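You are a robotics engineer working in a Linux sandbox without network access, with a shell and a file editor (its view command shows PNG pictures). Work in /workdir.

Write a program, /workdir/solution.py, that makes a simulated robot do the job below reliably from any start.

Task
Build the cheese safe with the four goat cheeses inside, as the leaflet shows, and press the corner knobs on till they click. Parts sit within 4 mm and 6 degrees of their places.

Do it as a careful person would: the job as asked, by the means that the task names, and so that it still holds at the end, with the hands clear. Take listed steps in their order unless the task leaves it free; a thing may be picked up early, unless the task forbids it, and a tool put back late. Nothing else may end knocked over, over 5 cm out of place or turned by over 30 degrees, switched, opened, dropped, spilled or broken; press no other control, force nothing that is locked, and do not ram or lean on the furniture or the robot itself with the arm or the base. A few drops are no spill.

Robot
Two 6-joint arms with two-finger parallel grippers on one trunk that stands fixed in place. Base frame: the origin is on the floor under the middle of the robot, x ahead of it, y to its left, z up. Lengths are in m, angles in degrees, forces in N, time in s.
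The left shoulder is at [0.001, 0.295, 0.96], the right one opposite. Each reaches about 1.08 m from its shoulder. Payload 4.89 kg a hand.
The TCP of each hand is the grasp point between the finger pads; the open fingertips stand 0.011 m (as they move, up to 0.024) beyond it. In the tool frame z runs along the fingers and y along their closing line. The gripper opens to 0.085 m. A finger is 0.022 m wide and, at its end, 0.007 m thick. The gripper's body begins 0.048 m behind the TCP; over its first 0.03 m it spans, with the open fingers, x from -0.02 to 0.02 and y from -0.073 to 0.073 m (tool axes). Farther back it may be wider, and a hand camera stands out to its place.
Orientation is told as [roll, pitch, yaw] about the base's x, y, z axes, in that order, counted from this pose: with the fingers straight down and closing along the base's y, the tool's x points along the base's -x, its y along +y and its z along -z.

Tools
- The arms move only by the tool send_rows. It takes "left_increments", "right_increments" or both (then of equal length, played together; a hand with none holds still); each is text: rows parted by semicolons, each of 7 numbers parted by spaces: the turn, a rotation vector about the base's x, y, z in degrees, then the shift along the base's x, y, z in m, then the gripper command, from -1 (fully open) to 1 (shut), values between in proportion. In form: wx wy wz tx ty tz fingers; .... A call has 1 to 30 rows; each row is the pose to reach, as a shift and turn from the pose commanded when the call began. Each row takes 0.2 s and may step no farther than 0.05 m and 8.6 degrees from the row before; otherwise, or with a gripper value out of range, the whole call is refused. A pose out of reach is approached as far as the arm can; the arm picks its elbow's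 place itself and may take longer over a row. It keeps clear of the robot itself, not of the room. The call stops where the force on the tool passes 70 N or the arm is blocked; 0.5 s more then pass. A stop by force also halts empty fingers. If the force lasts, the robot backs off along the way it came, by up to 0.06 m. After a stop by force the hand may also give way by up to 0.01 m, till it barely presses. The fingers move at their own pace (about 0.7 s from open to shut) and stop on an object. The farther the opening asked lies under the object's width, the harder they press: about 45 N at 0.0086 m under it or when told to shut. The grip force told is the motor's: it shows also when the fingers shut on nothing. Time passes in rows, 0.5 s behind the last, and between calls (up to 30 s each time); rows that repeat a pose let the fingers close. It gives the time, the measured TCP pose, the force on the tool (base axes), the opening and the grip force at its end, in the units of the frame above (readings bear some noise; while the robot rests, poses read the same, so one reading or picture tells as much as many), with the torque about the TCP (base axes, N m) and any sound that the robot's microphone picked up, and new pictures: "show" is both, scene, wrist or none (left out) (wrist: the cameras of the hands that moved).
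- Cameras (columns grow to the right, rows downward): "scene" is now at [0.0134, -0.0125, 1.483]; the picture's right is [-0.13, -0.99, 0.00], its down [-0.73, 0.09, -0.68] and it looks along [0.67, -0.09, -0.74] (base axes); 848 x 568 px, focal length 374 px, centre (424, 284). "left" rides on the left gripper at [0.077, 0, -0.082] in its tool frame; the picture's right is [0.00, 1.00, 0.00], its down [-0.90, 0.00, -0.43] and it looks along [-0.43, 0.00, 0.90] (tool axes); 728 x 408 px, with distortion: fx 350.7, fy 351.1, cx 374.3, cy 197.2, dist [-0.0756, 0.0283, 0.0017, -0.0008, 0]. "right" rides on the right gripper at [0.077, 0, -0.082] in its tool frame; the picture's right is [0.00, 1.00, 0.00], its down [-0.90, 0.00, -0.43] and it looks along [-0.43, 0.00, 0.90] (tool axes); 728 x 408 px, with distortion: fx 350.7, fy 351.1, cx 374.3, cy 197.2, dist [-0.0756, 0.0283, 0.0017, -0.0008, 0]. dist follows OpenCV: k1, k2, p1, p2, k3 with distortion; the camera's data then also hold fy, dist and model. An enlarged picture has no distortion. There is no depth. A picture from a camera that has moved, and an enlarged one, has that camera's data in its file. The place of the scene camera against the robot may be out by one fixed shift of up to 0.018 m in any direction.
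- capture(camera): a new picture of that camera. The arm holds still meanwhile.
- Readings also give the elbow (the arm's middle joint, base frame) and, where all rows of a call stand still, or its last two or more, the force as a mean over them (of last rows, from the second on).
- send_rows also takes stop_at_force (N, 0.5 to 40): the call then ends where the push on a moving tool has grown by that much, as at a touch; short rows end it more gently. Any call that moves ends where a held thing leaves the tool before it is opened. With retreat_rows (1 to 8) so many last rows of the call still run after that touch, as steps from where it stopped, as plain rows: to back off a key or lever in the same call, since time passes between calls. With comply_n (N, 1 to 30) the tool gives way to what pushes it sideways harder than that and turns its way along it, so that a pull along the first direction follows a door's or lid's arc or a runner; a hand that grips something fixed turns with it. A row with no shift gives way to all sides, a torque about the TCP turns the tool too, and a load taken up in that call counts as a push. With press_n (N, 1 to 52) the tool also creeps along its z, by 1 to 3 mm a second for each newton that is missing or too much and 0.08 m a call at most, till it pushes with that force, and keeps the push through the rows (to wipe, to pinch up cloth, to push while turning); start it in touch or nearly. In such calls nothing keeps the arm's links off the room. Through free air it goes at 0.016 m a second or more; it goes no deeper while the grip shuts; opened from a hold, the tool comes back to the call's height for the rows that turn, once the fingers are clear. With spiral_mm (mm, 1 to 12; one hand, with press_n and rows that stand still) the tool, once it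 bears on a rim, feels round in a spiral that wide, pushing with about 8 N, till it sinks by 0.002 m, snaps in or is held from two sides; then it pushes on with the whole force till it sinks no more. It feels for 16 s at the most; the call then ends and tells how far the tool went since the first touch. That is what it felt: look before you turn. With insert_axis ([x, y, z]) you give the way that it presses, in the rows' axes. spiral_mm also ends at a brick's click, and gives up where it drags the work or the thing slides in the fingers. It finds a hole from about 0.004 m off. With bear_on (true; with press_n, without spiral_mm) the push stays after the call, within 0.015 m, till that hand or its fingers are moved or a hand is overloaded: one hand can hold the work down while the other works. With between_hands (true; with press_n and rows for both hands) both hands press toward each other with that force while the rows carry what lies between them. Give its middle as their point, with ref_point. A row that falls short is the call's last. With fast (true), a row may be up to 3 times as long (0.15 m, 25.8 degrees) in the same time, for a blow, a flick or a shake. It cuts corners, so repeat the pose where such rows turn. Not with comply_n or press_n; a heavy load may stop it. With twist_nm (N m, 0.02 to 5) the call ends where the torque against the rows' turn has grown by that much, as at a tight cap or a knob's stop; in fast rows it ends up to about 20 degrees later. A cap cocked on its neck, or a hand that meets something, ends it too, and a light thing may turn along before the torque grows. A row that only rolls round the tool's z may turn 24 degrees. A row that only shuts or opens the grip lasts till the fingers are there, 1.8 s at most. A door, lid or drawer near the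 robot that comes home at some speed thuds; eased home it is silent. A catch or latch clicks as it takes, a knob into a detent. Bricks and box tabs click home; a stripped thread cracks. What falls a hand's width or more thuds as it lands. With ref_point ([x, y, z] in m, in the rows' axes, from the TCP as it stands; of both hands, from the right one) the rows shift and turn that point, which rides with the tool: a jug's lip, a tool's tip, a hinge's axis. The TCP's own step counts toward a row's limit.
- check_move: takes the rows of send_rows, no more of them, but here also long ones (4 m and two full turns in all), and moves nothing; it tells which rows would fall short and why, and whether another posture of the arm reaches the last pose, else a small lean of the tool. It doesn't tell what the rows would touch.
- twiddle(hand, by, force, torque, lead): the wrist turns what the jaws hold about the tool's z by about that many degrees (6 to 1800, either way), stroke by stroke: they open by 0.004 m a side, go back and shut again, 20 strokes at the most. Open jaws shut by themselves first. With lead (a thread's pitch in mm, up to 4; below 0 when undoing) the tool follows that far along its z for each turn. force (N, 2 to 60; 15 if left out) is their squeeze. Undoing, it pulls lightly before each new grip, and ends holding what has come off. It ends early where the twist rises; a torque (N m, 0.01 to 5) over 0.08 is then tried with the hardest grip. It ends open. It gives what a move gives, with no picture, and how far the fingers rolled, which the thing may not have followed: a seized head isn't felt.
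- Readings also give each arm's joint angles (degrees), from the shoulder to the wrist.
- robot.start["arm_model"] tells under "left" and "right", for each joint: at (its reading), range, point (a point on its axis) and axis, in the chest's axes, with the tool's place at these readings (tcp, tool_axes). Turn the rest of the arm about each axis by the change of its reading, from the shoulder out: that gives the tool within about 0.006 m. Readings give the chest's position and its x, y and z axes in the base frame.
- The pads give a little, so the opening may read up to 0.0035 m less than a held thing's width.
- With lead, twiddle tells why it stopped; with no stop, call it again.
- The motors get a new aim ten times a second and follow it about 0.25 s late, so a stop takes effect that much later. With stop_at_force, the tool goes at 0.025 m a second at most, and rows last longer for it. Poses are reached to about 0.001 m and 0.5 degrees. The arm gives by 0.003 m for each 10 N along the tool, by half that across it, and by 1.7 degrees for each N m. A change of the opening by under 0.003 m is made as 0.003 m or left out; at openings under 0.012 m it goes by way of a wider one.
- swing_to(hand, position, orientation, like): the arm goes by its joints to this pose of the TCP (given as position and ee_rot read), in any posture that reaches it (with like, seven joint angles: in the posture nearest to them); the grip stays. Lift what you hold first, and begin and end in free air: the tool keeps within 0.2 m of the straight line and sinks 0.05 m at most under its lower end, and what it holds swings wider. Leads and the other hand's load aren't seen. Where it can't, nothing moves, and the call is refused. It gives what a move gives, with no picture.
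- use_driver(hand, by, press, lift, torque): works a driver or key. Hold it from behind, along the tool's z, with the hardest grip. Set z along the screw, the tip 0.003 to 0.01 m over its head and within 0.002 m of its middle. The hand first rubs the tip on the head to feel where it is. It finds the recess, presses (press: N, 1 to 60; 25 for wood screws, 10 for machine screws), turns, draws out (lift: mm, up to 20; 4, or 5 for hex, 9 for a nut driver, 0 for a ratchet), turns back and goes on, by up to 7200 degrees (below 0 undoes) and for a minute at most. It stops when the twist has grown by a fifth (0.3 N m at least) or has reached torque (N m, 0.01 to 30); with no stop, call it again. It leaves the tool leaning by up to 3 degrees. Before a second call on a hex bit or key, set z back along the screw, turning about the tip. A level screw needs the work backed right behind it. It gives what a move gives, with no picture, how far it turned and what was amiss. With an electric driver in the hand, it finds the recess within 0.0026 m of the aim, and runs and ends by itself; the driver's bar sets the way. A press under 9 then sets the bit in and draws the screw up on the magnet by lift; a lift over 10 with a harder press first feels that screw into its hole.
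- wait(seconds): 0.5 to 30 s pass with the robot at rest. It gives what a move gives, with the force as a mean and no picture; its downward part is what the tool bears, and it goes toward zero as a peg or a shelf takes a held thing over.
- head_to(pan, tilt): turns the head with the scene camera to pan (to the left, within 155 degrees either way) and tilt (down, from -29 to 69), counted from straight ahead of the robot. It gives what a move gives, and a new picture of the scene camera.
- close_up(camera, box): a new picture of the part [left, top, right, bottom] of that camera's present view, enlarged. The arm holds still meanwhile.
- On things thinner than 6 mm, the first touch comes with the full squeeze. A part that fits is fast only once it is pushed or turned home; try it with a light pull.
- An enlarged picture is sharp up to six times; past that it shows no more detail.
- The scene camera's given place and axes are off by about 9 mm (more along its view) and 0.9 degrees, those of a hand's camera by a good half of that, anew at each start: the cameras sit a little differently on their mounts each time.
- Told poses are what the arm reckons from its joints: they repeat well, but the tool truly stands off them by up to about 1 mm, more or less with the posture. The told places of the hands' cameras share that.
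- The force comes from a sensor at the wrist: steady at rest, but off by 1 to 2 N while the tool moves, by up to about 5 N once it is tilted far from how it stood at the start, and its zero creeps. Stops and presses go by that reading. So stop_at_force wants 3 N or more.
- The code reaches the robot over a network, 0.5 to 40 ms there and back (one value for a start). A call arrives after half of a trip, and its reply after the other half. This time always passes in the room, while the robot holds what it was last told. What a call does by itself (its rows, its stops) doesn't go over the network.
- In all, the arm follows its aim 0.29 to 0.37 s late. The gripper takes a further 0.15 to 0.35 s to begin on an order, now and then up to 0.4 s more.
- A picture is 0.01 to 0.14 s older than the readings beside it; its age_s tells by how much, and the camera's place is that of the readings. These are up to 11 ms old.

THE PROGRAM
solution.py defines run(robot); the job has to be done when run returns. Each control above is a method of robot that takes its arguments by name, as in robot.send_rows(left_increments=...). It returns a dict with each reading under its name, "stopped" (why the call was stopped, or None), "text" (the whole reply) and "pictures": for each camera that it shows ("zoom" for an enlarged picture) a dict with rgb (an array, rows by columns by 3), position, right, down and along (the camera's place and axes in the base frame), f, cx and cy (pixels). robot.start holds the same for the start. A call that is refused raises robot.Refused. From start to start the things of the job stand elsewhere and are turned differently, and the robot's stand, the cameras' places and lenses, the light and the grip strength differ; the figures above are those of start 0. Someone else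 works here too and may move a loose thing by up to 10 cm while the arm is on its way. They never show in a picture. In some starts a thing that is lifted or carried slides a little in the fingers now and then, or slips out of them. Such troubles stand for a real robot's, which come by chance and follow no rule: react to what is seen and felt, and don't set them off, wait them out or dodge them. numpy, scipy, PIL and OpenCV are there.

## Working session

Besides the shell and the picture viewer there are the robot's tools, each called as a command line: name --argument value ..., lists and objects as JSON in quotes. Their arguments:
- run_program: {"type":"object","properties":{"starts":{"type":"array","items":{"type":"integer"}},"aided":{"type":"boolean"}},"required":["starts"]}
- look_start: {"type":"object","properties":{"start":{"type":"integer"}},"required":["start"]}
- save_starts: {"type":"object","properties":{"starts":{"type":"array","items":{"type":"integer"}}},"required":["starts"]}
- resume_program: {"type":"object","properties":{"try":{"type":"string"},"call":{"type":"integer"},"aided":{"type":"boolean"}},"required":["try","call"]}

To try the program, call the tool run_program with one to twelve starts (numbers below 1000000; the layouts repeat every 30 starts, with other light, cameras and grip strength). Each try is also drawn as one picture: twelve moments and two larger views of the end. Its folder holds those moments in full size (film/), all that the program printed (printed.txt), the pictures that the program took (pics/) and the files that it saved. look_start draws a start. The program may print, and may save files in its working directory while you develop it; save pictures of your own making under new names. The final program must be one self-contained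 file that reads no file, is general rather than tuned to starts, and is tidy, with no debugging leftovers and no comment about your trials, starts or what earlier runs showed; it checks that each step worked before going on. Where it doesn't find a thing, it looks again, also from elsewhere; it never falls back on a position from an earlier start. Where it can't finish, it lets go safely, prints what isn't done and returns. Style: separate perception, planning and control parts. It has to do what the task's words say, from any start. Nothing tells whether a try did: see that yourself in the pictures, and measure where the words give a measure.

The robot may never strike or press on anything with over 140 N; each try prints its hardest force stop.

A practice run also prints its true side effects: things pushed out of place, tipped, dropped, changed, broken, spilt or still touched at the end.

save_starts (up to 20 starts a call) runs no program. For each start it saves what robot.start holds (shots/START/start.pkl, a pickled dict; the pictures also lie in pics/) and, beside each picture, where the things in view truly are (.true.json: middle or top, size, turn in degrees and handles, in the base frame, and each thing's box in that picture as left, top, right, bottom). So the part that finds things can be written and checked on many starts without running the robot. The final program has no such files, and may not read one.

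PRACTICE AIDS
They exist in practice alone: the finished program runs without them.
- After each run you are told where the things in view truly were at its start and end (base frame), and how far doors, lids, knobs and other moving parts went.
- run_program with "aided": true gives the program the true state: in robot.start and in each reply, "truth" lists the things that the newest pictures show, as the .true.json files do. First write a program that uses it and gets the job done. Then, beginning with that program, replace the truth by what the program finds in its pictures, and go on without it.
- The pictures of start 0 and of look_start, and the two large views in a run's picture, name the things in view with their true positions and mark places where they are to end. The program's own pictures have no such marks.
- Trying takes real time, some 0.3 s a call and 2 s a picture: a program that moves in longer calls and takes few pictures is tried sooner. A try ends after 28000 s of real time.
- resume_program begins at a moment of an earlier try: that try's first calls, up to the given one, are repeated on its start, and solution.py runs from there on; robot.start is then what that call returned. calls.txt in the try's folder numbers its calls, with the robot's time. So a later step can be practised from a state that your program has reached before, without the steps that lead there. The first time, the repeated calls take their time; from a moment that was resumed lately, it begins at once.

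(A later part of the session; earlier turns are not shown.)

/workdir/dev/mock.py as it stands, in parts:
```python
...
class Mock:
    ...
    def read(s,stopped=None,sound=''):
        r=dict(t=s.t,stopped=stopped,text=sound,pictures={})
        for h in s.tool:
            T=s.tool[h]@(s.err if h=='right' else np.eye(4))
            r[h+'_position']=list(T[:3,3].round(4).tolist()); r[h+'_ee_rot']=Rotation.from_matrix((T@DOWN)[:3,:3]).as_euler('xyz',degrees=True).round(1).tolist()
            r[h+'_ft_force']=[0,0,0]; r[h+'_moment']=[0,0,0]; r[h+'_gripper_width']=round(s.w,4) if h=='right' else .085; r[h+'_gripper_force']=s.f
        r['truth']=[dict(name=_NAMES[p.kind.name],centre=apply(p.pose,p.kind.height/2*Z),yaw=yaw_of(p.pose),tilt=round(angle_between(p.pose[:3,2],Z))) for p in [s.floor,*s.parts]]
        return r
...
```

```bash
cd /workdir; sed -n 1900,2290p solution.py
```

```text
    return np.array(rows + [line[-1]] * (len(rows) == 1))


def gaps_to(shape, pose, tools, opening):
    """How near the hand comes to a body in each of the tool's poses."""
    body, skin = Obstacles([(shape, pose)]), hand(opening).skin
    return np.concatenate([body.gaps(apply_each(some, skin), 0.02).min(axis=-1)
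                           for some in np.array_split(tools, len(tools) // 1000 + 1)])


@functools.lru_cache(maxsize=None)
def catches(kind):
    """The grips for a fallen part, their slants, their approaches, and how unsafe each is."""
    catch, tip, options = kind.catch, fingertip(kind.hold.width), []
    slants = [(about(tip * Z, skew * X) @ shift(offset * Y), abs(skew) + 8000 * abs(offset))
              for skew in catch.skews for offset in catch.offsets]
    for place, lean, depth in itertools.product(catch.places, catch.leans, catch.depths):
        grip = backed_off(place @ leaning(0, lean), tip - depth)
        lever = np.linalg.norm(place[:3, 3] - kind.shape.centre)
        unsafety = 6000 * (catch.depths[0] - depth) + 300 * lever + (0 if kind.stand else 2 * max(abs(lean) - 60, 0))
        options += [(grip, slant, approach(kind, grip, slant), unsafety + risk) for slant, risk in slants]
    columns = [np.array(column) for column in zip(*options)]
    fitting = gaps_to(kind.body, np.eye(4), columns[2], catch.opening).min(axis=1) > 0
    return [column[fitting] for column in columns]


TAKING_WAY = 0.085  # the straight way on which the other hand comes and goes


def wide_opening(kind):
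    return kind.hold.width + 0.035


@functools.lru_cache(maxsize=None)
def side_grips(kind):
    """The grips, level or from a little above, with which the other hand leaves the top of a part free."""
    tools = np.array([backed_off(place @ leaning(0, lean), fingertip(kind.hold.width) - kind.catch.depths[0])
                      for place in kind.catch.places for lean in kind.catch.leans])
    usual, leans = grips(kind)
    room = [gaps_to(hand(kind.hold.opening), grip, tools, kind.hold.width) for grip in usual[:, leans == 0][:, 0]]
    camera_below = tools[:, 2, 0] < 0
    return tools[camera_below & (np.abs(lean_of(tools) - 75) < 16) & (np.median(room, axis=0) > 0.012)]


@functools.lru_cache(maxsize=None)
def attitudes():
    """The tool spun and leant in all ways, up to nearly level."""
    leans = [0 * X, *(lean * axis for lean in (20, 40, 60, 80) for axis in circle(1, 0, sides=12))]
    return np.array([turn(lean) @ leaning(spin, 0) for lean in leans for spin in range(0, 360, 20)])


NEIGHBOURS = np.array(list(itertools.product((-1, 0, 1), repeat=3)))


def flood(start, tolls):
    """For each cell of a grid, the length of the shortest way from the start, with the tolls on it."""
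    lengths = np.full(tolls.shape, 1e9)
    lengths[start] = 0
    strides = np.linalg.norm(NEIGHBOURS, axis=1).reshape(3, 3, 3)
    for _ in range(max(tolls.shape)):
        lengths = np.minimum(lengths, ndimage.grey_erosion(lengths, structure=-strides) + tolls)
    return lengths


def downhill(lengths, cell):
    """The indices of the cells on the way from this one back to the start of the flood."""
    cells = [cell]
    while lengths[tuple(cells[-1])] > 0:
        around = (cells[-1] + NEIGHBOURS).clip(0, np.subtract(lengths.shape, 1))
        around = around[lengths[tuple(around.T)] < lengths[tuple(cells[-1])]]
        cells.append(around[np.argmin(lengths[tuple(around.T)] + np.linalg.norm(around - cells[-1], axis=1))])
    return tuple(np.transpose(cells))


class Rescue(Planner):
    """Plans how a fallen part gets upright again.

    A squat part is put down on the board the right way up. A tall one is given to the other hand, which holds it
    upright to be taken anew. A panel that lies flat is first dragged out over the edge of the board.
    """

    DRAG_OPENING = 0.06

    def __init__(self, kinematics, helper_kinematics, world):
        super().__init__(kinematics, world)
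        self.helper = Planner(helper_kinematics, world)

    def catch(self, part, pose):
        """The best job that takes a part as it lies at the pose and lets it be set upright, or None."""
        kind, world = part.kind, self.world
        tools, slants, ways, unsafety = catches(kind)
        looks, entries, closings = np.moveaxis(pose @ ways, 1, 0)
        costs = unsafety + 0.5 * lean_of(closings) + self.strain([closings, looks, raised(closings, 0.08)], 61)
        costs += self.distrust(closings)
        ground, bodies = Obstacles([world.ground]), Obstacles([world.leaflet, *world.bodies(part), *world.helper])
        skin = hand(kind.catch.opening).skin
        for stage, points in ((closings, skin), (closings, hand(kind.hold.width).skin), (entries, skin)):
            self.add_crowding(costs, stage, points, ground, 0.002, least=0.0003)
        for stage, wanted in ((closings, 0.008), (entries, 0.008), (looks, 0.014)):
            self.add_crowding(costs, stage, skin, bodies, wanted, least=0.001)
        possible = costs < self.IMPOSSIBLE
        between = bodies.gaps(apply_each(closings[possible], jaws(kind.catch.opening)), 0.001)
        costs[possible] += 400 * (between.min(axis=-1) < 0)
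        for index in np.argsort(costs)[:min(np.sum(costs < self.IMPOSSIBLE), 30)]:
            job = Job(part, tools[index], slant=slants[index])
            if (self.meeting(job) if kind.stand else self.rest(job)) is not None:
                return job
        return None

    def removal(self, part):
        """A job that takes a knob like a ball, to put it down in the open as it lies; or None."""
        upright = shift(part.middle) @ inverse(KNOB.catch.places[0])
        job = self.catch(part, upright) if part.kind is KNOB else None
        return job and replace(job, grip=inverse(part.pose) @ upright @ job.grip, seat=inverse(upright) @ part.pose)

    def rest(self, job):
        """The pose in which the part in hand is best put down, or None."""
        if not job.part.views:
            return job.part.pose
        return self.easiest(job, *(self.free_stands(job) if job.kind.stand else self.clear_places(job)))

    def any_rest(self, job):
        """A pose on a bare spot in which the part hangs under the upright hand, or None."""
        return self.easiest(job, *self.clear_places(replace(job, seat=DOWN @ inverse(job.grip))))

    def easiest(self, job, poses, costs):
        """Of these poses with their costs, that in which the part in hand is best let go; or None."""
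        kind, world = job.kind, self.world
        if not len(poses):
            return None
        tools = poses @ job.grip
        costs += self.strain([tools, backed_off(tools, stand_off(kind)), raised(tools, 0.03)], 61)
        costs += 0.2 * lean_of(tools) + 0.05 * np.abs(self.kinematics.solve(tools)[1])
        costs[np.argsort(costs)[400:]] = self.IMPOSSIBLE
        bodies = Obstacles([world.leaflet, *world.bodies(job.part)])
        for stage in (tools, backed_off(tools, stand_off(kind))):
            self.add_crowding(costs, stage, hand(job.opening).skin, bodies, 0.02, least=0.005)
        return poses[costs.argmin()] if costs.min() < self.IMPOSSIBLE else None

    def free_stands(self, job):
        """The poses of the part in hand in the empty stands of its kind, and their costs."""
        kind, world = job.kind, self.world
        stands = [stand for stand in world.stands if stand.kind is kind and not any(
            world.stands_in(other, stand) for other in world.loose if other is not job.part)]
        poses = [stand.pose @ turn(angle * Z) for stand in stands for angle in range(0, 360, kind.lookalike)]
        return np.array(poses), np.zeros(len(poses))

    def clear_places(self, job):
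        """Poses on bare spots of the board from which the part in hand comes to rest if let go, and their costs."""
        kind, board, bodies = job.kind, self.world.board, Obstacles(self.world.bodies(job.part))
        spots = replace(board, pitch=0.03).grid().reshape(-1, 3)
        inside = -box(board.xs, board.ys, (-1, 1)).gap(apply(inverse(board.pose), spots))
        room = np.minimum(bodies.gaps(spots + 0.005 * Z, 0.2), inside) - kind.half_width
        costs = 100 * np.linalg.norm(spots - job.part.middle, axis=1) - 1500 * np.minimum(room, 0.06)
        best = [index for index in np.argsort(costs)[:16] if room[index] > 0.005]
        options, lying = [], frame(job.seat[:3, :3], (0, 0, 0))
        for tilt in (0, 10, -10, 20, -20, 30, -30):
            pose = turn(tilt * (lying @ job.grip)[:3, 1]) @ lying
            part_low = apply(pose, kind.body.corners)[:, 2].min()
            hand_low = apply(pose @ job.grip, hand(kind.hold.width).corners)[:, 2].min()
            fall = max(part_low - hand_low, 0)
            pose = shift((fall - part_low) * Z - kind.body.middle(pose) * (X + Y)) @ pose
            options += [(shift(spots[index]) @ turn(spin * Z) @ pose, costs[index] + 3 * abs(tilt) + 4000 * fall)
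                        for index in best for spin in range(0, 360, 20) if fall < 0.008]
        options = [option for option in options if bodies.gaps(apply(option[0], kind.body.corners), 0.01).min() > 0.004]
        return np.array([pose for pose, _ in options]), np.array([cost for _, cost in options])

    def meeting_place(self):
        """A point high over that end of the board which is on the other arm's side."""
        board = self.world.board
        return apply(board.pose, (board.xs[0] + 0.14, np.mean(board.ys), 0.29))

    def meeting(self, job):
        """The part's pose and the other hand's grip for handing over the part in hand, or None."""
        kind, takes = job.kind, side_grips(job.kind)
        giving = [(kind.hold.width, job.grip, backed_off(takes, length), wide_opening(kind))
                  for length in (0, 0.03, 0.06)]
        leaving = [(job.opening, backed_off(job.grip, length), takes, kind.hold.width) for length in (0, 0.03)]
        room = np.min([gaps_to(hand(opening), *stage) for opening, *stage in giving + leaving], axis=0)
        takes, room = takes[room > 0.006], room[room > 0.006]
        if not len(takes):
            return None
        poses = attitudes() @ inverse(job.grip)
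        poses[:, :3, 3] = self.meeting_place() - poses[:, :3, :3] @ kind.shape.centre
        givers, takers = poses @ job.grip, poses[:, None] @ takes
        costs = self.ease(self, givers)[:, None] + self.ease(self.helper, takers) + 3000 * (0.02 - room)
        costs += self.helper.distrust(takers)
        costs += 0.3 * np.abs(lean_of(takers) - 70) + (0.3 * lean_of(givers) + 0.1 * tilt_of(poses))[:, None]
        obstacles = self.obstacles(job.part)
        for flat in np.argsort(costs, axis=None)[:min(np.sum(costs < self.IMPOSSIBLE), 60)]:
            i, j = np.unravel_index(flat, costs.shape)
            arm = self.obstacles(job.part, self.kinematics.bodies(givers[i], kind.hold.width)[1:])
            coming = np.array([takers[i, j], backed_off(takers[i, j], TAKING_WAY)])
            if (self.helper.clearance(coming, hand(wide_opening(kind)).skin, arm).min() > 0.015
                    and self.clearance(givers[i:i + 1], job.skin(), obstacles).min() > 0.015):
                return poses[i], takes[j]
        return None

    @staticmethod
    def ease(planner, tools):
        """How bad each pose is for an arm that is to move about there."""
        spins = planner.kinematics.solve(tools)[1]
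        return planner.strain([tools, backed_off(tools, TAKING_WAY)], 101) + 0.1 * np.abs(spins)

    def showing(self, job, here, first_arm):
        """The other hand's route to where it holds its part about upright at the meeting place, or None."""
        upright = [shift(self.meeting_place() - job.kind.shape.centre) @ turn(yaw * Z) @ job.grip
                   for yaw in range(0, 360, 15)]
        tools = np.array([tool @ turn(roll * Z) for tool in upright for roll in (0, 14, -14)])
        costs = self.ease(self.helper, tools) + 5 * tilt_of(tools @ inverse(job.grip))
        costs += [angle_between(tool[:3, 2], here[:3, 2]) for tool in tools]
        costs += [sum(150 * (turn_between(tool, earlier) < 25) for earlier in job.shown) for tool in tools]
        self.helper.add_crowding(costs, tools, job.skin(), self.obstacles(job.part), 0.025, least=0.01)
        best = tools[np.argsort(costs)[:min(np.sum(costs < self.IMPOSSIBLE), 10)]]
        return next(filter(None, (self.helper.carry_route(job, here, tool, first_arm) for tool in best)), None)

    def drag(self, part):
        """The tool's poses that drag a flat panel to where it can be caught, and its pose there; or None."""
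        kind, board = part.kind, self.world.board
        if not kind.gauze or abs(part.pose[2, 1]) < 0.99 or not 0 < part.middle[2] - board.pose[2, 3] < 0.012:
            return None
        bodies = Obstacles([self.world.leaflet, *self.world.bodies(part)])
        middle = apply(inverse(board.pose), part.middle)
        xs, ys = (np.arange(round(100 * (low - at)), round(100 * (high - at))) / 100
                  for (low, high), at in zip((board.xs, board.ys), middle))
        angles = np.arange(-90, 91, 7.5)
        moves = np.tile([about(part.middle, angle * Z) for angle in angles], (len(xs), len(ys), 1, 1, 1))
        moves[..., :3, 3] += xs[:, None, None, None] * board.pose[:3, 0] + ys[:, None, None] * board.pose[:3, 1]
        rim = kind.body.skin[(kind.body.skin[:, 1] > 0.003) & (kind.gauze.gap(kind.body.skin * (X + Z)) > 0.005)]
        gaps = bodies.gaps(apply_each(moves @ part.pose, rim), 0.01).min(axis=-1)
        corners = apply_each(inverse(board.pose) @ moves @ part.pose, kind.body.corners)
        overhangs = box(board.xs, board.ys, (-1, 1)).gap(corners).max(axis=-1)
        start = tuple(np.abs(values).argmin() for values in (xs, ys, angles))
        tolls = 1e5 * (0.01 - gaps) ** 2 + self.IMPOSSIBLE * (gaps < min(gaps[start] - 0.002, 0.001))
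        lengths = flood(start, tolls + 1000 * np.maximum(overhangs - 0.03, 0))
        askew = (angles + yaw_of(inverse(board.pose) @ part.pose) + 45) % 90 - 45
        goals = np.argwhere((np.abs(overhangs - 0.027) < 0.005) & (np.abs(askew) <= 3.75) & (lengths < self.IMPOSSIBLE))
        on_top = backed_off(shift(part.middle + 0.002 * Z) @ attitudes()[:18], fingertip(self.DRAG_OPENING))
        for goal in sorted(map(tuple, goals), key=lambda goal: lengths[goal])[:60:2]:
            tools = moves[downhill(lengths, goal)][::-1, None] @ on_top
            room = self.clearance(tools, hand(self.DRAG_OPENING).skin, bodies).min(axis=0)
            if room.max() > 0.005 and self.catch(part, moves[goal] @ part.pose):
                best = np.argmax(room - 1e-5 * np.abs(self.kinematics.solve(tools[0])[1]))
                return tools[:, best], moves[goal] @ part.pose
        return None


# ======================================================================================
# Control
# ======================================================================================

class Mishap(Exception):
    """A step went wrong; the text says how."""


def steps(start, goal, length=0.049):
    """The poses of a straight move, no farther apart than a row may be."""
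    rotation, vector = difference(start, goal)
    count = int(np.ceil(max(np.linalg.norm(vector) / length, np.linalg.norm(rotation) / 8.5, 0.5)))
    return [displaced(start, rotation * share, vector * share) for share in np.arange(1, count + 1) / count]


def nearest_on(line, pose):
    """The pose on a line of poses that is nearest to this one."""
    options = []
    for start, end in zip(line, line[1:]):
        rotation, vector = difference(start, end)
        share = np.clip((pose - start)[:3, 3] @ vector / max(vector @ vector, 1e-12), 0, 1)
        options.append(displaced(start, share * rotation, share * vector))
    return min(options, key=lambda option: distance(option, pose))


class Arm:
    """One arm with its gripper and its camera."""

    CALL_ROWS = 30

    def __init__(self, robot, side):
        self.robot = robot
        self.side = side
        self.readings = robot.start
        self.aim = self.pose  # the commanded pose, which rows count from
        self.opening = FULL_OPENING
        self.mount = np.eye(4)
        self.strength = 45.0  # the full grip's force
        self.sounds = collections.Counter()

    def reading(self, name):
        return self.readings[f"{self.side}_{name}"]

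    @property
    def pose(self):
        rotation = Rotation.from_euler("xyz", self.reading("ee_rot"), degrees=True)
        return frame(rotation.as_matrix(), self.reading("position")) @ DOWN

    @property
    def width(self):
        return self.reading("gripper_width")

    def holds(self, job, force=1.0):
        """Whether the fingers press on the job's part; they may lie askew on one that has fallen."""
        slack = 0.008 if job.slot is None else 0.003
        return -0.003 < self.width - job.kind.hold.width < slack and self.reading("gripper_force") > force

    def play(self, *poses, **options):
        """Moves through the poses, and tells whether that went without a stop."""
        rows = [row for a, b in zip([self.aim, *poses], poses) for row in steps(a, b)]
        fingers_command = 1 - 2 * self.opening / FULL_OPENING
        start = self.aim
        for first in range(0, len(rows), self.CALL_ROWS):
            batch = rows[first:first + self.CALL_ROWS]
            text = ";".join(" ".join(f"{value:.5f}" for value in np.r_[(*difference(start, row), fingers_command)])
                            for row in batch)
            self.readings = self.robot.send_rows(**{f"{self.side}_increments": text}, **options)
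            for heard in re.findall(r"heard:(.*)", self.readings["text"]):
                self.sounds.update(re.findall(r"\w+", heard.replace("click", "snap")))
            if self.readings["stopped"]:
                self._reckon_aim(nearest_on([start, *batch], self.pose))
                return False
            start = batch[-1]
        self._reckon_aim(start)
        return True

    def _reckon_aim(self, expected):
        """The joints stick a little, so small misses are taken over only in part."""
        rotation, vector = difference(expected, self.pose)
        share = 0.25 if np.linalg.norm(vector) < 0.003 and np.linalg.norm(rotation) < 1.5 else 1
        self.aim = displaced(expected, share * rotation, share * vector)

    def move(self, *poses):
        """Moves through the poses, in what should be free air."""
        for way in (poses, poses[-1:]):
            if not self.play(*way):
                raise Mishap(f"the arm was {self.readings['stopped']}")
            if distance(self.pose, poses[-1]) < 0.003:
                return
        raise Mishap("the arm fell short of its aim")

    def push_down(self, goal, force):
        """Goes over the goal and down to it and beyond, until something bears that force."""
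        self.play(at_height(goal, self.aim), raised(goal, -0.005 - 0.0008 * force), stop_at_force=force)
        return self.pose[2, 3] - goal[2, 3]

    def set_opening(self, opening):
        self.opening = opening
        self.play(self.aim)

    def open_and_leave(self, opening, goal):
        self.opening = opening
        self.move(self.aim, *steps(self.aim, goal, 0.025))

    def grip(self, job):
        """Closes the fingers on a part, gently if it is soft, and tells whether they hold it."""
        hold = job.kind.hold
        if hold.squeeze is None:
            self.set_opening(0.0)
            self.strength = max(self.reading("gripper_force"), 15.0)
        else:
            self.set_opening(hold.width - max(0.0022, 0.0006 + 0.0095 * hold.squeeze / self.strength))
            for _ in range(4):
                before = self.width
                if self.play(self.aim) and abs(self.width - before) < 0.0005:
                    break
        return self.holds(job, force=2.5)

    def look(self):
        picture = self.robot.capture(camera=self.side)["pictures"][self.side]
        return View({**picture, "position": apply(self.pose, CAMERA_PLACE)}, self.mount,
                    [(fingers(round(self.width, 3)), self.pose)])


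class Scout:
    """Takes the right hand's camera over the board, and keeps the world up to date by what it shows."""

    HEIGHT = 0.3
    # Places along the board, with the camera's heading and lean, from which it is overlooked.
    STATIONS = ((0.03, 30, 10), (0.4, 45, 20), (0.28, 60, 10), (0.12, 135, 0), (-0.15, 165, 0), (-0.31, 105, 0),
                (-0.3, 45, 10))
    MORE_STATIONS = ((-0.1, 20, 10), (0.2, 10, 10), (0, 90, 0), (-0.4, 90, 0))
    SEARCH_ORDER = (ROOF, RACK, CHEESE, FRONT, PANEL, POST, KNOB)

    def __init__(self, robot):
        self.robot = robot
        self.arm = Arm(robot, "right")
        self.world = self.planner = None

    def find_work(self):
        """The board, roughly, from the head's camera."""
        for direction in (None, (0, 45), (-30, 45), (30, 45)):
            reply = (self.robot.capture(camera="scene") if direction is None
                     else self.robot.head_to(pan=direction[0], tilt=direction[1]))
```

```bash
cd /workdir; sed -n 2290,2800p solution.py
```

```text
                     else self.robot.head_to(pan=direction[0], tilt=direction[1]))
            view = View(reply["pictures"]["scene"])
            floor = find_floor(view)
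            if floor is not None:
                return find_board([view], floor)
        raise Mishap("the safe's floor wasn't found")

    def travel(self, goal, opening, obstacles=None):
        skin = hand(max(opening, self.arm.opening)).skin
        route = self.planner.route(self.arm.aim, goal, skin, obstacles or self.planner.obstacles())
        if route is None:
            raise Mishap("there is no free way for the hand")
        self.arm.opening = opening
        self.arm.move(*route.rows)

    def look_at(self, target, heading, lean, height=HEIGHT):
        """A view of the target, from above whatever is missing and may stand there."""
        planner, obstacles = self.planner, self.planner.obstacles(extra=self.world.unknown())
        for height in (height, self.HEIGHT):
            goal = planner.viewpoint(target, yaw_of(self.world.board.pose) + heading, lean, obstacles, height)
            if goal is not None:
                above = planner.clearance(self.arm.aim[None], hand(FULL_OPENING).skin, obstacles)[0] > 0
                self.travel(goal, FULL_OPENING, obstacles if above else None)
                return self.arm.look()
        raise Mishap("the board can't be overlooked")

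    def overlook(self, along, heading, lean):
        return self.look_at(apply(self.world.board.pose, along * X), heading, lean)

    def calibrate(self, views):
        """Measures the safe's floor, and by it the true place of the hand's camera."""
        for view in views:
            floor = find_floor(view)
            if floor is not None:
                fit = calibrate(FLOOR.shape, floor, views)
                self.arm.mount = views[0].mount
                if fit.convincing:
                    return levelled(fit.pose)
        raise Mishap("the safe's floor couldn't be measured from near by")

    def survey(self):
        """Finds the board, the safe's floor and all the parts, and learns their colours."""
        self.world = world = World(self.find_work())
        self.planner = Rescue(Kinematics(self.robot.start, "right"), Kinematics(self.robot.start, "left"), world)
        views = [self.overlook(*station) for station in self.STATIONS]
        world.set_board(find_board(views, self.calibrate(views)))
        for station in (*self.MORE_STATIONS, None):
            for kind in self.SEARCH_ORDER:
                if kind in (ROOF, POST):
                    world.align(views)
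                world.search(kind, views)
            if world.read_label(views) and not world.unknown() or station is None:
                break
            views.append(self.overlook(*station))
        world.palette = Palette(views, world.scenery())

    def look_for(self, kind):
        """Looks for the missing parts of a kind: first where one was last seen, then all over the board."""
        world, origin = self.world, self.world.last_seen
        along = apply(inverse(world.board.pose), origin[:3, 3])[0]
        stations = sorted(self.STATIONS + self.MORE_STATIONS, key=lambda station: abs(station[0] - along))
        stations = [(along, heading, 10) for heading in (160, 90, 20)] + stations
        views = []
        for first in range(0, len(stations), 3):
            views += [self.overlook(*station) for station in stations[first:first + 3]]
            world.align(views[first:])
            world.notice_knocks(kind, views[first:])
            for part in world.suspects(kind, views):
                world.loose.append(part)
                if not self.inspect(part, origin):
                    world.loose.remove(part)
                elif not world.missing(kind):
                    return

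    def inspect(self, part, origin):
        """Measures a part that may lie any way up from two sides; tells whether it is there."""
        height, views = 0.1 + 1.2 * part.kind.shape.radius, []
        for headings in ((10, 110), (60, 160)):
            views += [self.look_at(part.middle, heading, 15, height) for heading in headings]
            witnesses = self.world.measure_fallen(part, views, origin)
            if witnesses != 1:
                break
        return witnesses > 1

    def review(self, kind):
        """Looks from above at where the safe stands, and at which parts of this kind are in it."""
        for heading in (60, 120, 15):
            along = apply(inverse(self.world.board.pose), self.world.floor[:3, 3])[0]
            views = [self.overlook(along, heading, 0)]
            fit = self.world.measure_safe(views)
            if fit.convincing:
                self.world.take_stock(kind, fit.pose, views)
                return
        raise Mishap("the safe isn't to be found")


class Builder(Scout):
    """Carries out the leaflet's steps, and checks each."""

    PARKED = shift((0.35, 0.55, 1.2)) @ DOWN
    # For each new look at a part that hasn't gone in: where around its place it is tried.
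    PROBES = (((0, 0),), ((0, 0), (1.5, 0), (-1.5, 0), (0, 1.5), (0, -1.5)),
              ((0, 0), (1.7, 1.7), (-1.7, -1.7), (1.7, -1.7), (-1.7, 1.7), (3, 0), (-3, 0), (0, 3), (0, -3)),
              ((0, 0),))
    PATIENCE = 3  # how often the same mishap may recur with one kind of part

    def __init__(self, robot):
        super().__init__(robot)
        self.helper = Arm(robot, "left")
        self.job = None     # the job whose part is in the right hand
        self.offer = None   # the job whose part is in the left hand
        self.dropped = False  # whether a part has fallen since the cheeses were last seen in their places

    def build(self):
        self.helper.move(self.PARKED)
        self.survey()
        for kind in LEAFLET_STEPS:
            self.fill(kind)
        self.review(KNOB)
        self.fill(KNOB)
        self.secure_knobs()

    def unfinished(self):
        """The parts that aren't in their places, in words."""
        counts = [(kind, len(self.world.free_slots(kind) if self.world else kind.slots)) for kind in LEAFLET_STEPS]
        return ", ".join(f"{count} x {kind.name}" for kind, count in counts if count)

    def fill(self, kind):
        """Puts in all the parts of one kind."""
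        mishaps = collections.Counter()
        while self.world.free_slots(kind):
            try:
                self.place(self.pick(kind))
            except Mishap as mishap:
                mishaps[str(mishap)] += 1
                if mishaps[str(mishap)] > self.PATIENCE:
                    raise
                print(f"Trying again: {mishap}.")
                with contextlib.suppress(Mishap):
                    self.let_go()
                    self.review(kind)
            else:
                if self.dropped and kind in (POST, PANEL, FRONT):
                    self.tidy_cheeses()

    def tidy_cheeses(self):
        """Puts back those cheeses that a falling part has knocked off their places."""
        self.dropped = False
        try:
            self.review(CHEESE)
            self.fill(CHEESE)
        except Mishap as mishap:
            print(f"Going on although {mishap}.")
            self.let_go()

    def give_up(self):
        """Frees both hands, and takes them away from the work."""
        with contextlib.suppress(Mishap):
            self.let_go()
        with contextlib.suppress(Mishap):
            self.overlook(*self.STATIONS[0])
        if self.offer:
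            self.helper.play(self.planner.helper.lowest(self.offer, self.helper.aim), stop_at_force=3)
            with contextlib.suppress(Mishap):
                self.open_helper(self.offer)
                self.park_helper()

    # ---- Taking a part ----

    def pick(self, kind):
        """Takes a loose part of this kind so that it can be put in, and returns that job."""
        for _ in range(12):
            job = self.next_job(kind)
            if job and self.sight(job) and self.grasp(job):
                if self.offer:
                    self.open_helper(self.offer)
                    self.park_helper()
                if job.slot is not None:
                    return job
                if kind.stand:
                    self.hand_over(job)
                else:
                    self.set_down(job, self.planner.rest(job))
        raise Mishap(f"no {kind.name} could be taken")

    def next_job(self, kind):
        """What to take next: the part in the other hand, else a fallen one, else one that stands; or None as yet."""
        world, planner = self.world, self.planner
        if self.offer:
            part = self.present(self.offer)
            return planner.choose([part], self.arm.aim) or planner.catch(part, part.pose)
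        self.park_helper()
        if world.missing(kind):
            self.look_for(kind)
        fallen = [part for part in world.loose_parts(kind) if part.views]
        for part in fallen:
            job = planner.choose([part], self.arm.aim) or planner.catch(part, part.pose) or planner.removal(part)
            if job or self.drag(part):
                return job
        job = planner.choose([part for part in world.loose_parts(kind) if not part.views], self.arm.aim)
        if job is None:
            reason = "can't be reached" if world.loose_parts(kind) else "isn't to be found"
            for part in fallen:
                world.lose(part)
            raise Mishap(f"a {kind.name} {reason}")
        return job

    def sight(self, job):
        """Goes before the part and measures it from there; tells whether all is as the job was planned for."""
        look, _, expected = job.approach()
        self.travel(look, job.opening)
        view = self.arm.look()
        found = self.world.measure_loose(job.part, view)
        closing = job.approach()[2]
        as_planned = distance(expected, closing) < 0.006 and turn_between(expected, closing) < 8
        return not self.world.notice_moves([view], job.part) and found and as_planned

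    def grasp(self, job):
        """Goes down round the part and closes the fingers; tells whether they hold it."""
        arm, (look, entry, closing) = self.arm, job.approach()
        arm.play(backed_off(look, -0.02), entry, closing, stop_at_force=4)
        if distance(arm.pose, closing) > 0.025:  # too far out for the fingers to have met the part
            arm.play(entry, closing, stop_at_force=4)
        if distance(arm.pose, closing) < 0.003 and arm.grip(job):
            rotation, vector = difference(np.eye(4), inverse(closing) @ arm.pose)
            job.grip = job.grip @ displaced(np.eye(4), rotation * Y, vector * (X + Z))
            self.job = job
            return True
        self.planner.misses.append(closing)
        arm.opening = job.opening
        arm.move(arm.aim, shift((entry - closing)[:3, 3]) @ arm.aim, look)
        if job.part.views:
            self.world.lose(job.part)
        else:
            self.world.measure_loose(job.part, arm.look())
        return False

    def release(self, job, goal=None):
        """Opens the fingers and draws the hand back along them."""
        self.job = None
        self.arm.open_and_leave(job.opening, backed_off(self.arm.aim, stand_off(job.kind)) if goal is None else goal)

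    def let_go(self):
        """Frees the right hand; a part that it still holds is set down, upright if that can be done."""
        arm, job, planner = self.arm, self.job, self.planner
        with contextlib.suppress(Mishap):
            self.park_helper()
        for place_for in (planner.rest, planner.any_rest):
            if self.job and arm.holds(job):
                with contextlib.suppress(Mishap):
                    self.set_down(job, place_for(job))
        if self.job:
            self.job, self.dropped = None, True
            self.world.lose(job.part, under=arm.pose @ inverse(job.grip))
            if arm.holds(job):
                arm.play(planner.lowest(job, arm.aim), stop_at_force=3)
                self.release(job)

    # ---- Setting a fallen part upright ----

    def set_down(self, job, pose):
        """Puts the part in hand down at a pose, from where it can be taken anew."""
        arm, world, part = self.arm, self.world, job.part
        if pose is None:
            raise Mishap(f"there is no place for the {job.kind.name}")
        lift = self.planner.lift(part, pose)
        self.carry(job, raised(pose @ job.grip, lift))
        propped = any(world.stands_in(Part(job.kind, pose), stand) for stand in world.stands)
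        if propped:
            self.check_grip(job, arm.look())
            self.lower(job, pose @ job.grip, lift - HOVER, self.PROBES[1])
        else:
            arm.push_down(pose @ job.grip, 3)
        if tilt_of(pose) > 45 or job.kind.stand and not propped:
            world.lose(part, under=pose)
        elif pose is not part.pose:
            part.pose, part.views = at_height(levelled(pose), world.board.pose), ()
        self.release(job)

    def drag(self, part):
        """Drags a flat panel out over the edge of the board, if there is a way; tells whether it tried."""
        arm, plan = self.arm, self.planner.drag(part)
        if plan is None:
            return False
        tools, goal = plan
        self.travel(raised(tools[0], 0.04), self.planner.DRAG_OPENING)
        arm.move(raised(tools[0], HOVER))
        arm.push_down(tools[0], 4)
        arm.play(*(at_height(tool, arm.aim) for tool in tools[1:]), press_n=5)
        arm.move(raised(arm.aim, 0.04))
        part.pose, part.views = goal, ()
        if not self.inspect(part, goal):
            self.world.lose(part)
        return True

    def hand_over(self, job):
        """Gives the part in the right hand to the left one."""
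        for _ in range(4):
            meeting, planned_grip = self.planner.meeting(job), job.grip
            if meeting is None:
                break
            pose, grip = meeting
            self.carry(job, pose @ job.grip)
            self.check_grip(job, self.arm.look())
            if distance(job.grip, planned_grip) < 0.004:
                if self.take_over(Job(job.part, grip), self.arm.pose @ inverse(job.grip)):
                    self.release(job)
                    return
                self.planner.helper.misses.append(pose @ grip)
        raise Mishap(f"the {job.kind.name} can't be handed over")

    def take_over(self, offer, pose):
        """Has the left hand grip a part that is held at a pose; tells whether it does, or is parked again."""
        helper, tool = self.helper, pose @ offer.grip
        with contextlib.suppress(Mishap):
            self.move_helper(backed_off(tool, TAKING_WAY), wide_opening(offer.kind))
            if helper.play(tool, stop_at_force=4) and distance(helper.pose, tool) < 0.003 and helper.grip(offer):
                self.offer, offer.part.pose = offer, pose
                self.mind_helper()
                return True
            self.open_helper(offer)
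        self.park_helper()
        return False

    def present(self, offer):
        """Has the left hand hold its part upright for the right one, each time in another way. Returns the part."""
        helper, world, part = self.helper, self.world, offer.part
        world.lose(part)
        world.loose.append(part)
        self.overlook(*self.STATIONS[0])
        route = self.planner.showing(offer, helper.aim, self.arm_bodies())
        if route is None:
            raise Mishap(f"the {part.kind.name} can't be held upright")
        helper.play(*route.rows)
        offer.shown.append(route.rows[-1])
        self.mind_helper()
        part.pose, part.views = helper.pose @ inverse(offer.grip), ()
        if not helper.holds(offer):
            self.offer, self.dropped = None, True
            world.lose(part, under=part.pose)
            raise Mishap(f"the {part.kind.name} has slipped out of the fingers")
        if self.inspect(part, part.pose):
            offer.grip = inverse(part.pose) @ helper.pose
        part.pose = helper.pose @ inverse(offer.grip)
        return part

    def arm_bodies(self):
        """The right arm with what it holds, for the left one to keep clear of."""
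        held = [(self.job.kind.body, self.arm.pose @ inverse(self.job.grip))] if self.job else []
        return self.planner.kinematics.bodies(self.arm.pose, round(self.arm.width, 3)) + held

    def mind_helper(self):
        """Tells the world where the left arm is, for the right one to keep clear of."""
        helper = self.helper
        bodies = self.planner.helper.kinematics.bodies(helper.pose, round(helper.width, 3))
        self.world.helper = bodies if distance(helper.pose, self.PARKED) > 0.01 else []

    def move_helper(self, goal, opening):
        self.world.helper = []
        obstacles = self.planner.obstacles(extra=self.arm_bodies())
        route = self.planner.helper.route(self.helper.aim, goal, hand(opening).skin, obstacles)
        try:
            if route is None:
                raise Mishap("there is no free way for the other hand")
            self.helper.opening = opening
            self.helper.move(*route.rows)
        finally:
            self.mind_helper()

    def open_helper(self, offer):
        """Opens the left hand and draws it back along its fingers."""
        self.offer = None
        self.helper.open_and_leave(wide_opening(offer.kind), backed_off(self.helper.aim, TAKING_WAY))

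    def park_helper(self):
        """Takes the left hand out of the way, unless it holds a part."""
        if not self.offer and distance(self.helper.pose, self.PARKED) > 0.01:
            self.move_helper(self.PARKED, self.helper.opening)

    # ---- Putting a part in ----

    def place(self, job):
        """Carries the part in hand to its slot, puts it in, and checks that it sits there."""
        arm, world, kind = self.arm, self.world, job.kind
        self.carry(job, job.hover(world.floor))
        arm.sounds["snap"], finish = 0, self.click_on if kind is KNOB else self.press_home
        for probes in self.PROBES:
            seated = self.line_up(job)
            if self.lower(job, seated, kind.travel, probes if kind.travel else probes[:1]) and finish(job, seated):
                break
            arm.move(*steps(arm.aim, raised(seated, entry_height(kind)), 0.01), job.hover(world.floor))
        else:
            raise Mishap(f"the {kind.name} doesn't go in")
        world.lose(job.part)
        world.built.append((kind, job.slot))
        self.release(job)
        views = [arm.look()]
        fit = world.measure_safe(views)
        world.take_stock(kind, fit.pose if fit.convincing else world.floor, views)
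        if (kind, job.slot) not in world.built:
            raise Mishap(f"the {kind.name} didn't stay in its place")

    def carry(self, job, goal):
        """Lifts the part clear of what it stands in, and takes it to the goal."""
        arm = self.arm
        for _ in range(3):
            lifted = raised(arm.aim, self.planner.lift(job.part, arm.aim @ inverse(job.grip)))
            route = self.planner.carry_route(job, lifted, goal)
            if route is None:
                raise Mishap(f"there is no free way for the {job.kind.name}")
            if arm.play(*steps(arm.aim, lifted, 0.008), lifted, *route.rows, goal):
                return
            self.check_grip(job, arm.look())
        raise Mishap(f"the arm was {arm.readings['stopped']}")

    def check_grip(self, job, view):
        """Makes sure that the part is still in the hand, and measures how it sits there."""
        if not self.arm.holds(job):
            raise Mishap(f"the {job.kind.name} has slipped out of the fingers")
        tool = self.arm.pose
        fit = measure_held(job.kind, job.grip, tool, [view], self.world.bodies(job.part))
        if fit.convincing:
            job.grip = inverse(fit.pose) @ tool

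    def line_up(self, job):
        """Holds the part over its place by what the camera shows of both. Returns the tool's pose at the seat."""
        arm, world = self.arm, self.world
        for _ in range(4):
            view = arm.look()
            self.check_grip(job, view)
            safe = world.measure_safe([view], job.part, [(job.kind.body, arm.pose @ inverse(job.grip))])
            if safe.quality < 0.5:
                raise Mishap("the safe isn't where it was")
            hover = job.hover(safe.pose)
            rotation, vector = difference(arm.pose, hover)
            if np.linalg.norm(vector) < 0.005 and np.linalg.norm(rotation) < 2:
                break
            self.carry(job, hover)
        return safe.pose @ job.seat @ job.grip

    def lower(self, job, seated, travel, probes):
        """Lowers the part at each probe (mm aside) in turn; tells whether it got past the rim of its place."""
        arm, kind = self.arm, job.kind
        if np.linalg.norm((arm.aim - seated)[:2, 3]) > 0.01:
            arm.move(at_height(seated, arm.aim))
        for probe in probes:
            gap = arm.push_down(shift(self.world.floor[:3, :2] @ probe / 1000) @ seated, kind.force)
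            if not arm.holds(job):
                raise Mishap(f"the {kind.name} has slipped out of the fingers")
            if gap < max(travel - 0.004, 0.0025):
                return True
            arm.move(raised(arm.aim, 0.006))
        return False

    def press_home(self, job, seated):
        """Presses the part on where it stands a little proud, and tells whether it is at its seat."""
        arm, kind = self.arm, job.kind
        gap = arm.pose[2, 3] - seated[2, 3]
        if kind.travel and 0.0015 < gap < 0.016:
            gap = arm.push_down(at_height(arm.aim, seated), kind.press)
        return gap < 0.0025

    def click_on(self, job, seated):
        """Makes a knob click. Where the fingers slid on it first, their shut tips press it on."""
        arm = self.arm
        if arm.sounds["snap"]:
            return True
        if arm.pose[2, 3] - seated[2, 3] > 0.0035:
            return False
        top = apply(self.world.floor @ job.seat, KNOB.height * Z)
        on_top = backed_off(frame(arm.aim[:3, :3], top), fingertip(0.0))
        self.world.lose(job.part, under=on_top)
        self.release(job, raised(on_top, HOVER))
        arm.set_opening(0.0)
        self.press_knob(on_top)
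        return True

    def press_knob(self, on_top):
        gap = self.arm.push_down(on_top, KNOB.press)
        if not self.arm.sounds["snap"] and gap > 0.002:
            self.arm.move(backed_off(self.arm.aim, 0.03))
            raise Mishap("a knob doesn't click")

    def secure_knobs(self):
        """Presses those knobs again that may not be home: all of them if one was heard to come loose."""
        for slot in range(len(KNOB.slots)) if self.arm.sounds["pop"] else self.world.proud:
            on_top = self.planner.knob_press(slot)
            if on_top is None:
                raise Mishap("a knob can't be pressed")
            self.travel(raised(on_top, 2 * HOVER), 0.0)
            self.arm.sounds["snap"] = 0
            self.press_knob(on_top)
            self.arm.move(raised(on_top, 4 * HOVER))


def run(robot):
    builder = Builder(robot)
    try:
        builder.build()
    except Mishap as mishap:
        print(f"Stopped because {mishap}.")
        if builder.world:
            builder.give_up()
    else:
        if not builder.unfinished():
            print("The cheese safe is built.")
    if builder.unfinished():
        print(f"Not in place: {builder.unfinished()}.")
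```

```bash
cd /workdir; cp -r src dev/src_027; cp solution.py dev/final_027.py; python -c "import ast,sys; ast.parse(open('solution.py').read()); print('ok')"; grep -n "open(\|pickle\|truth\|note(" solution.py
```

```text
ok
```

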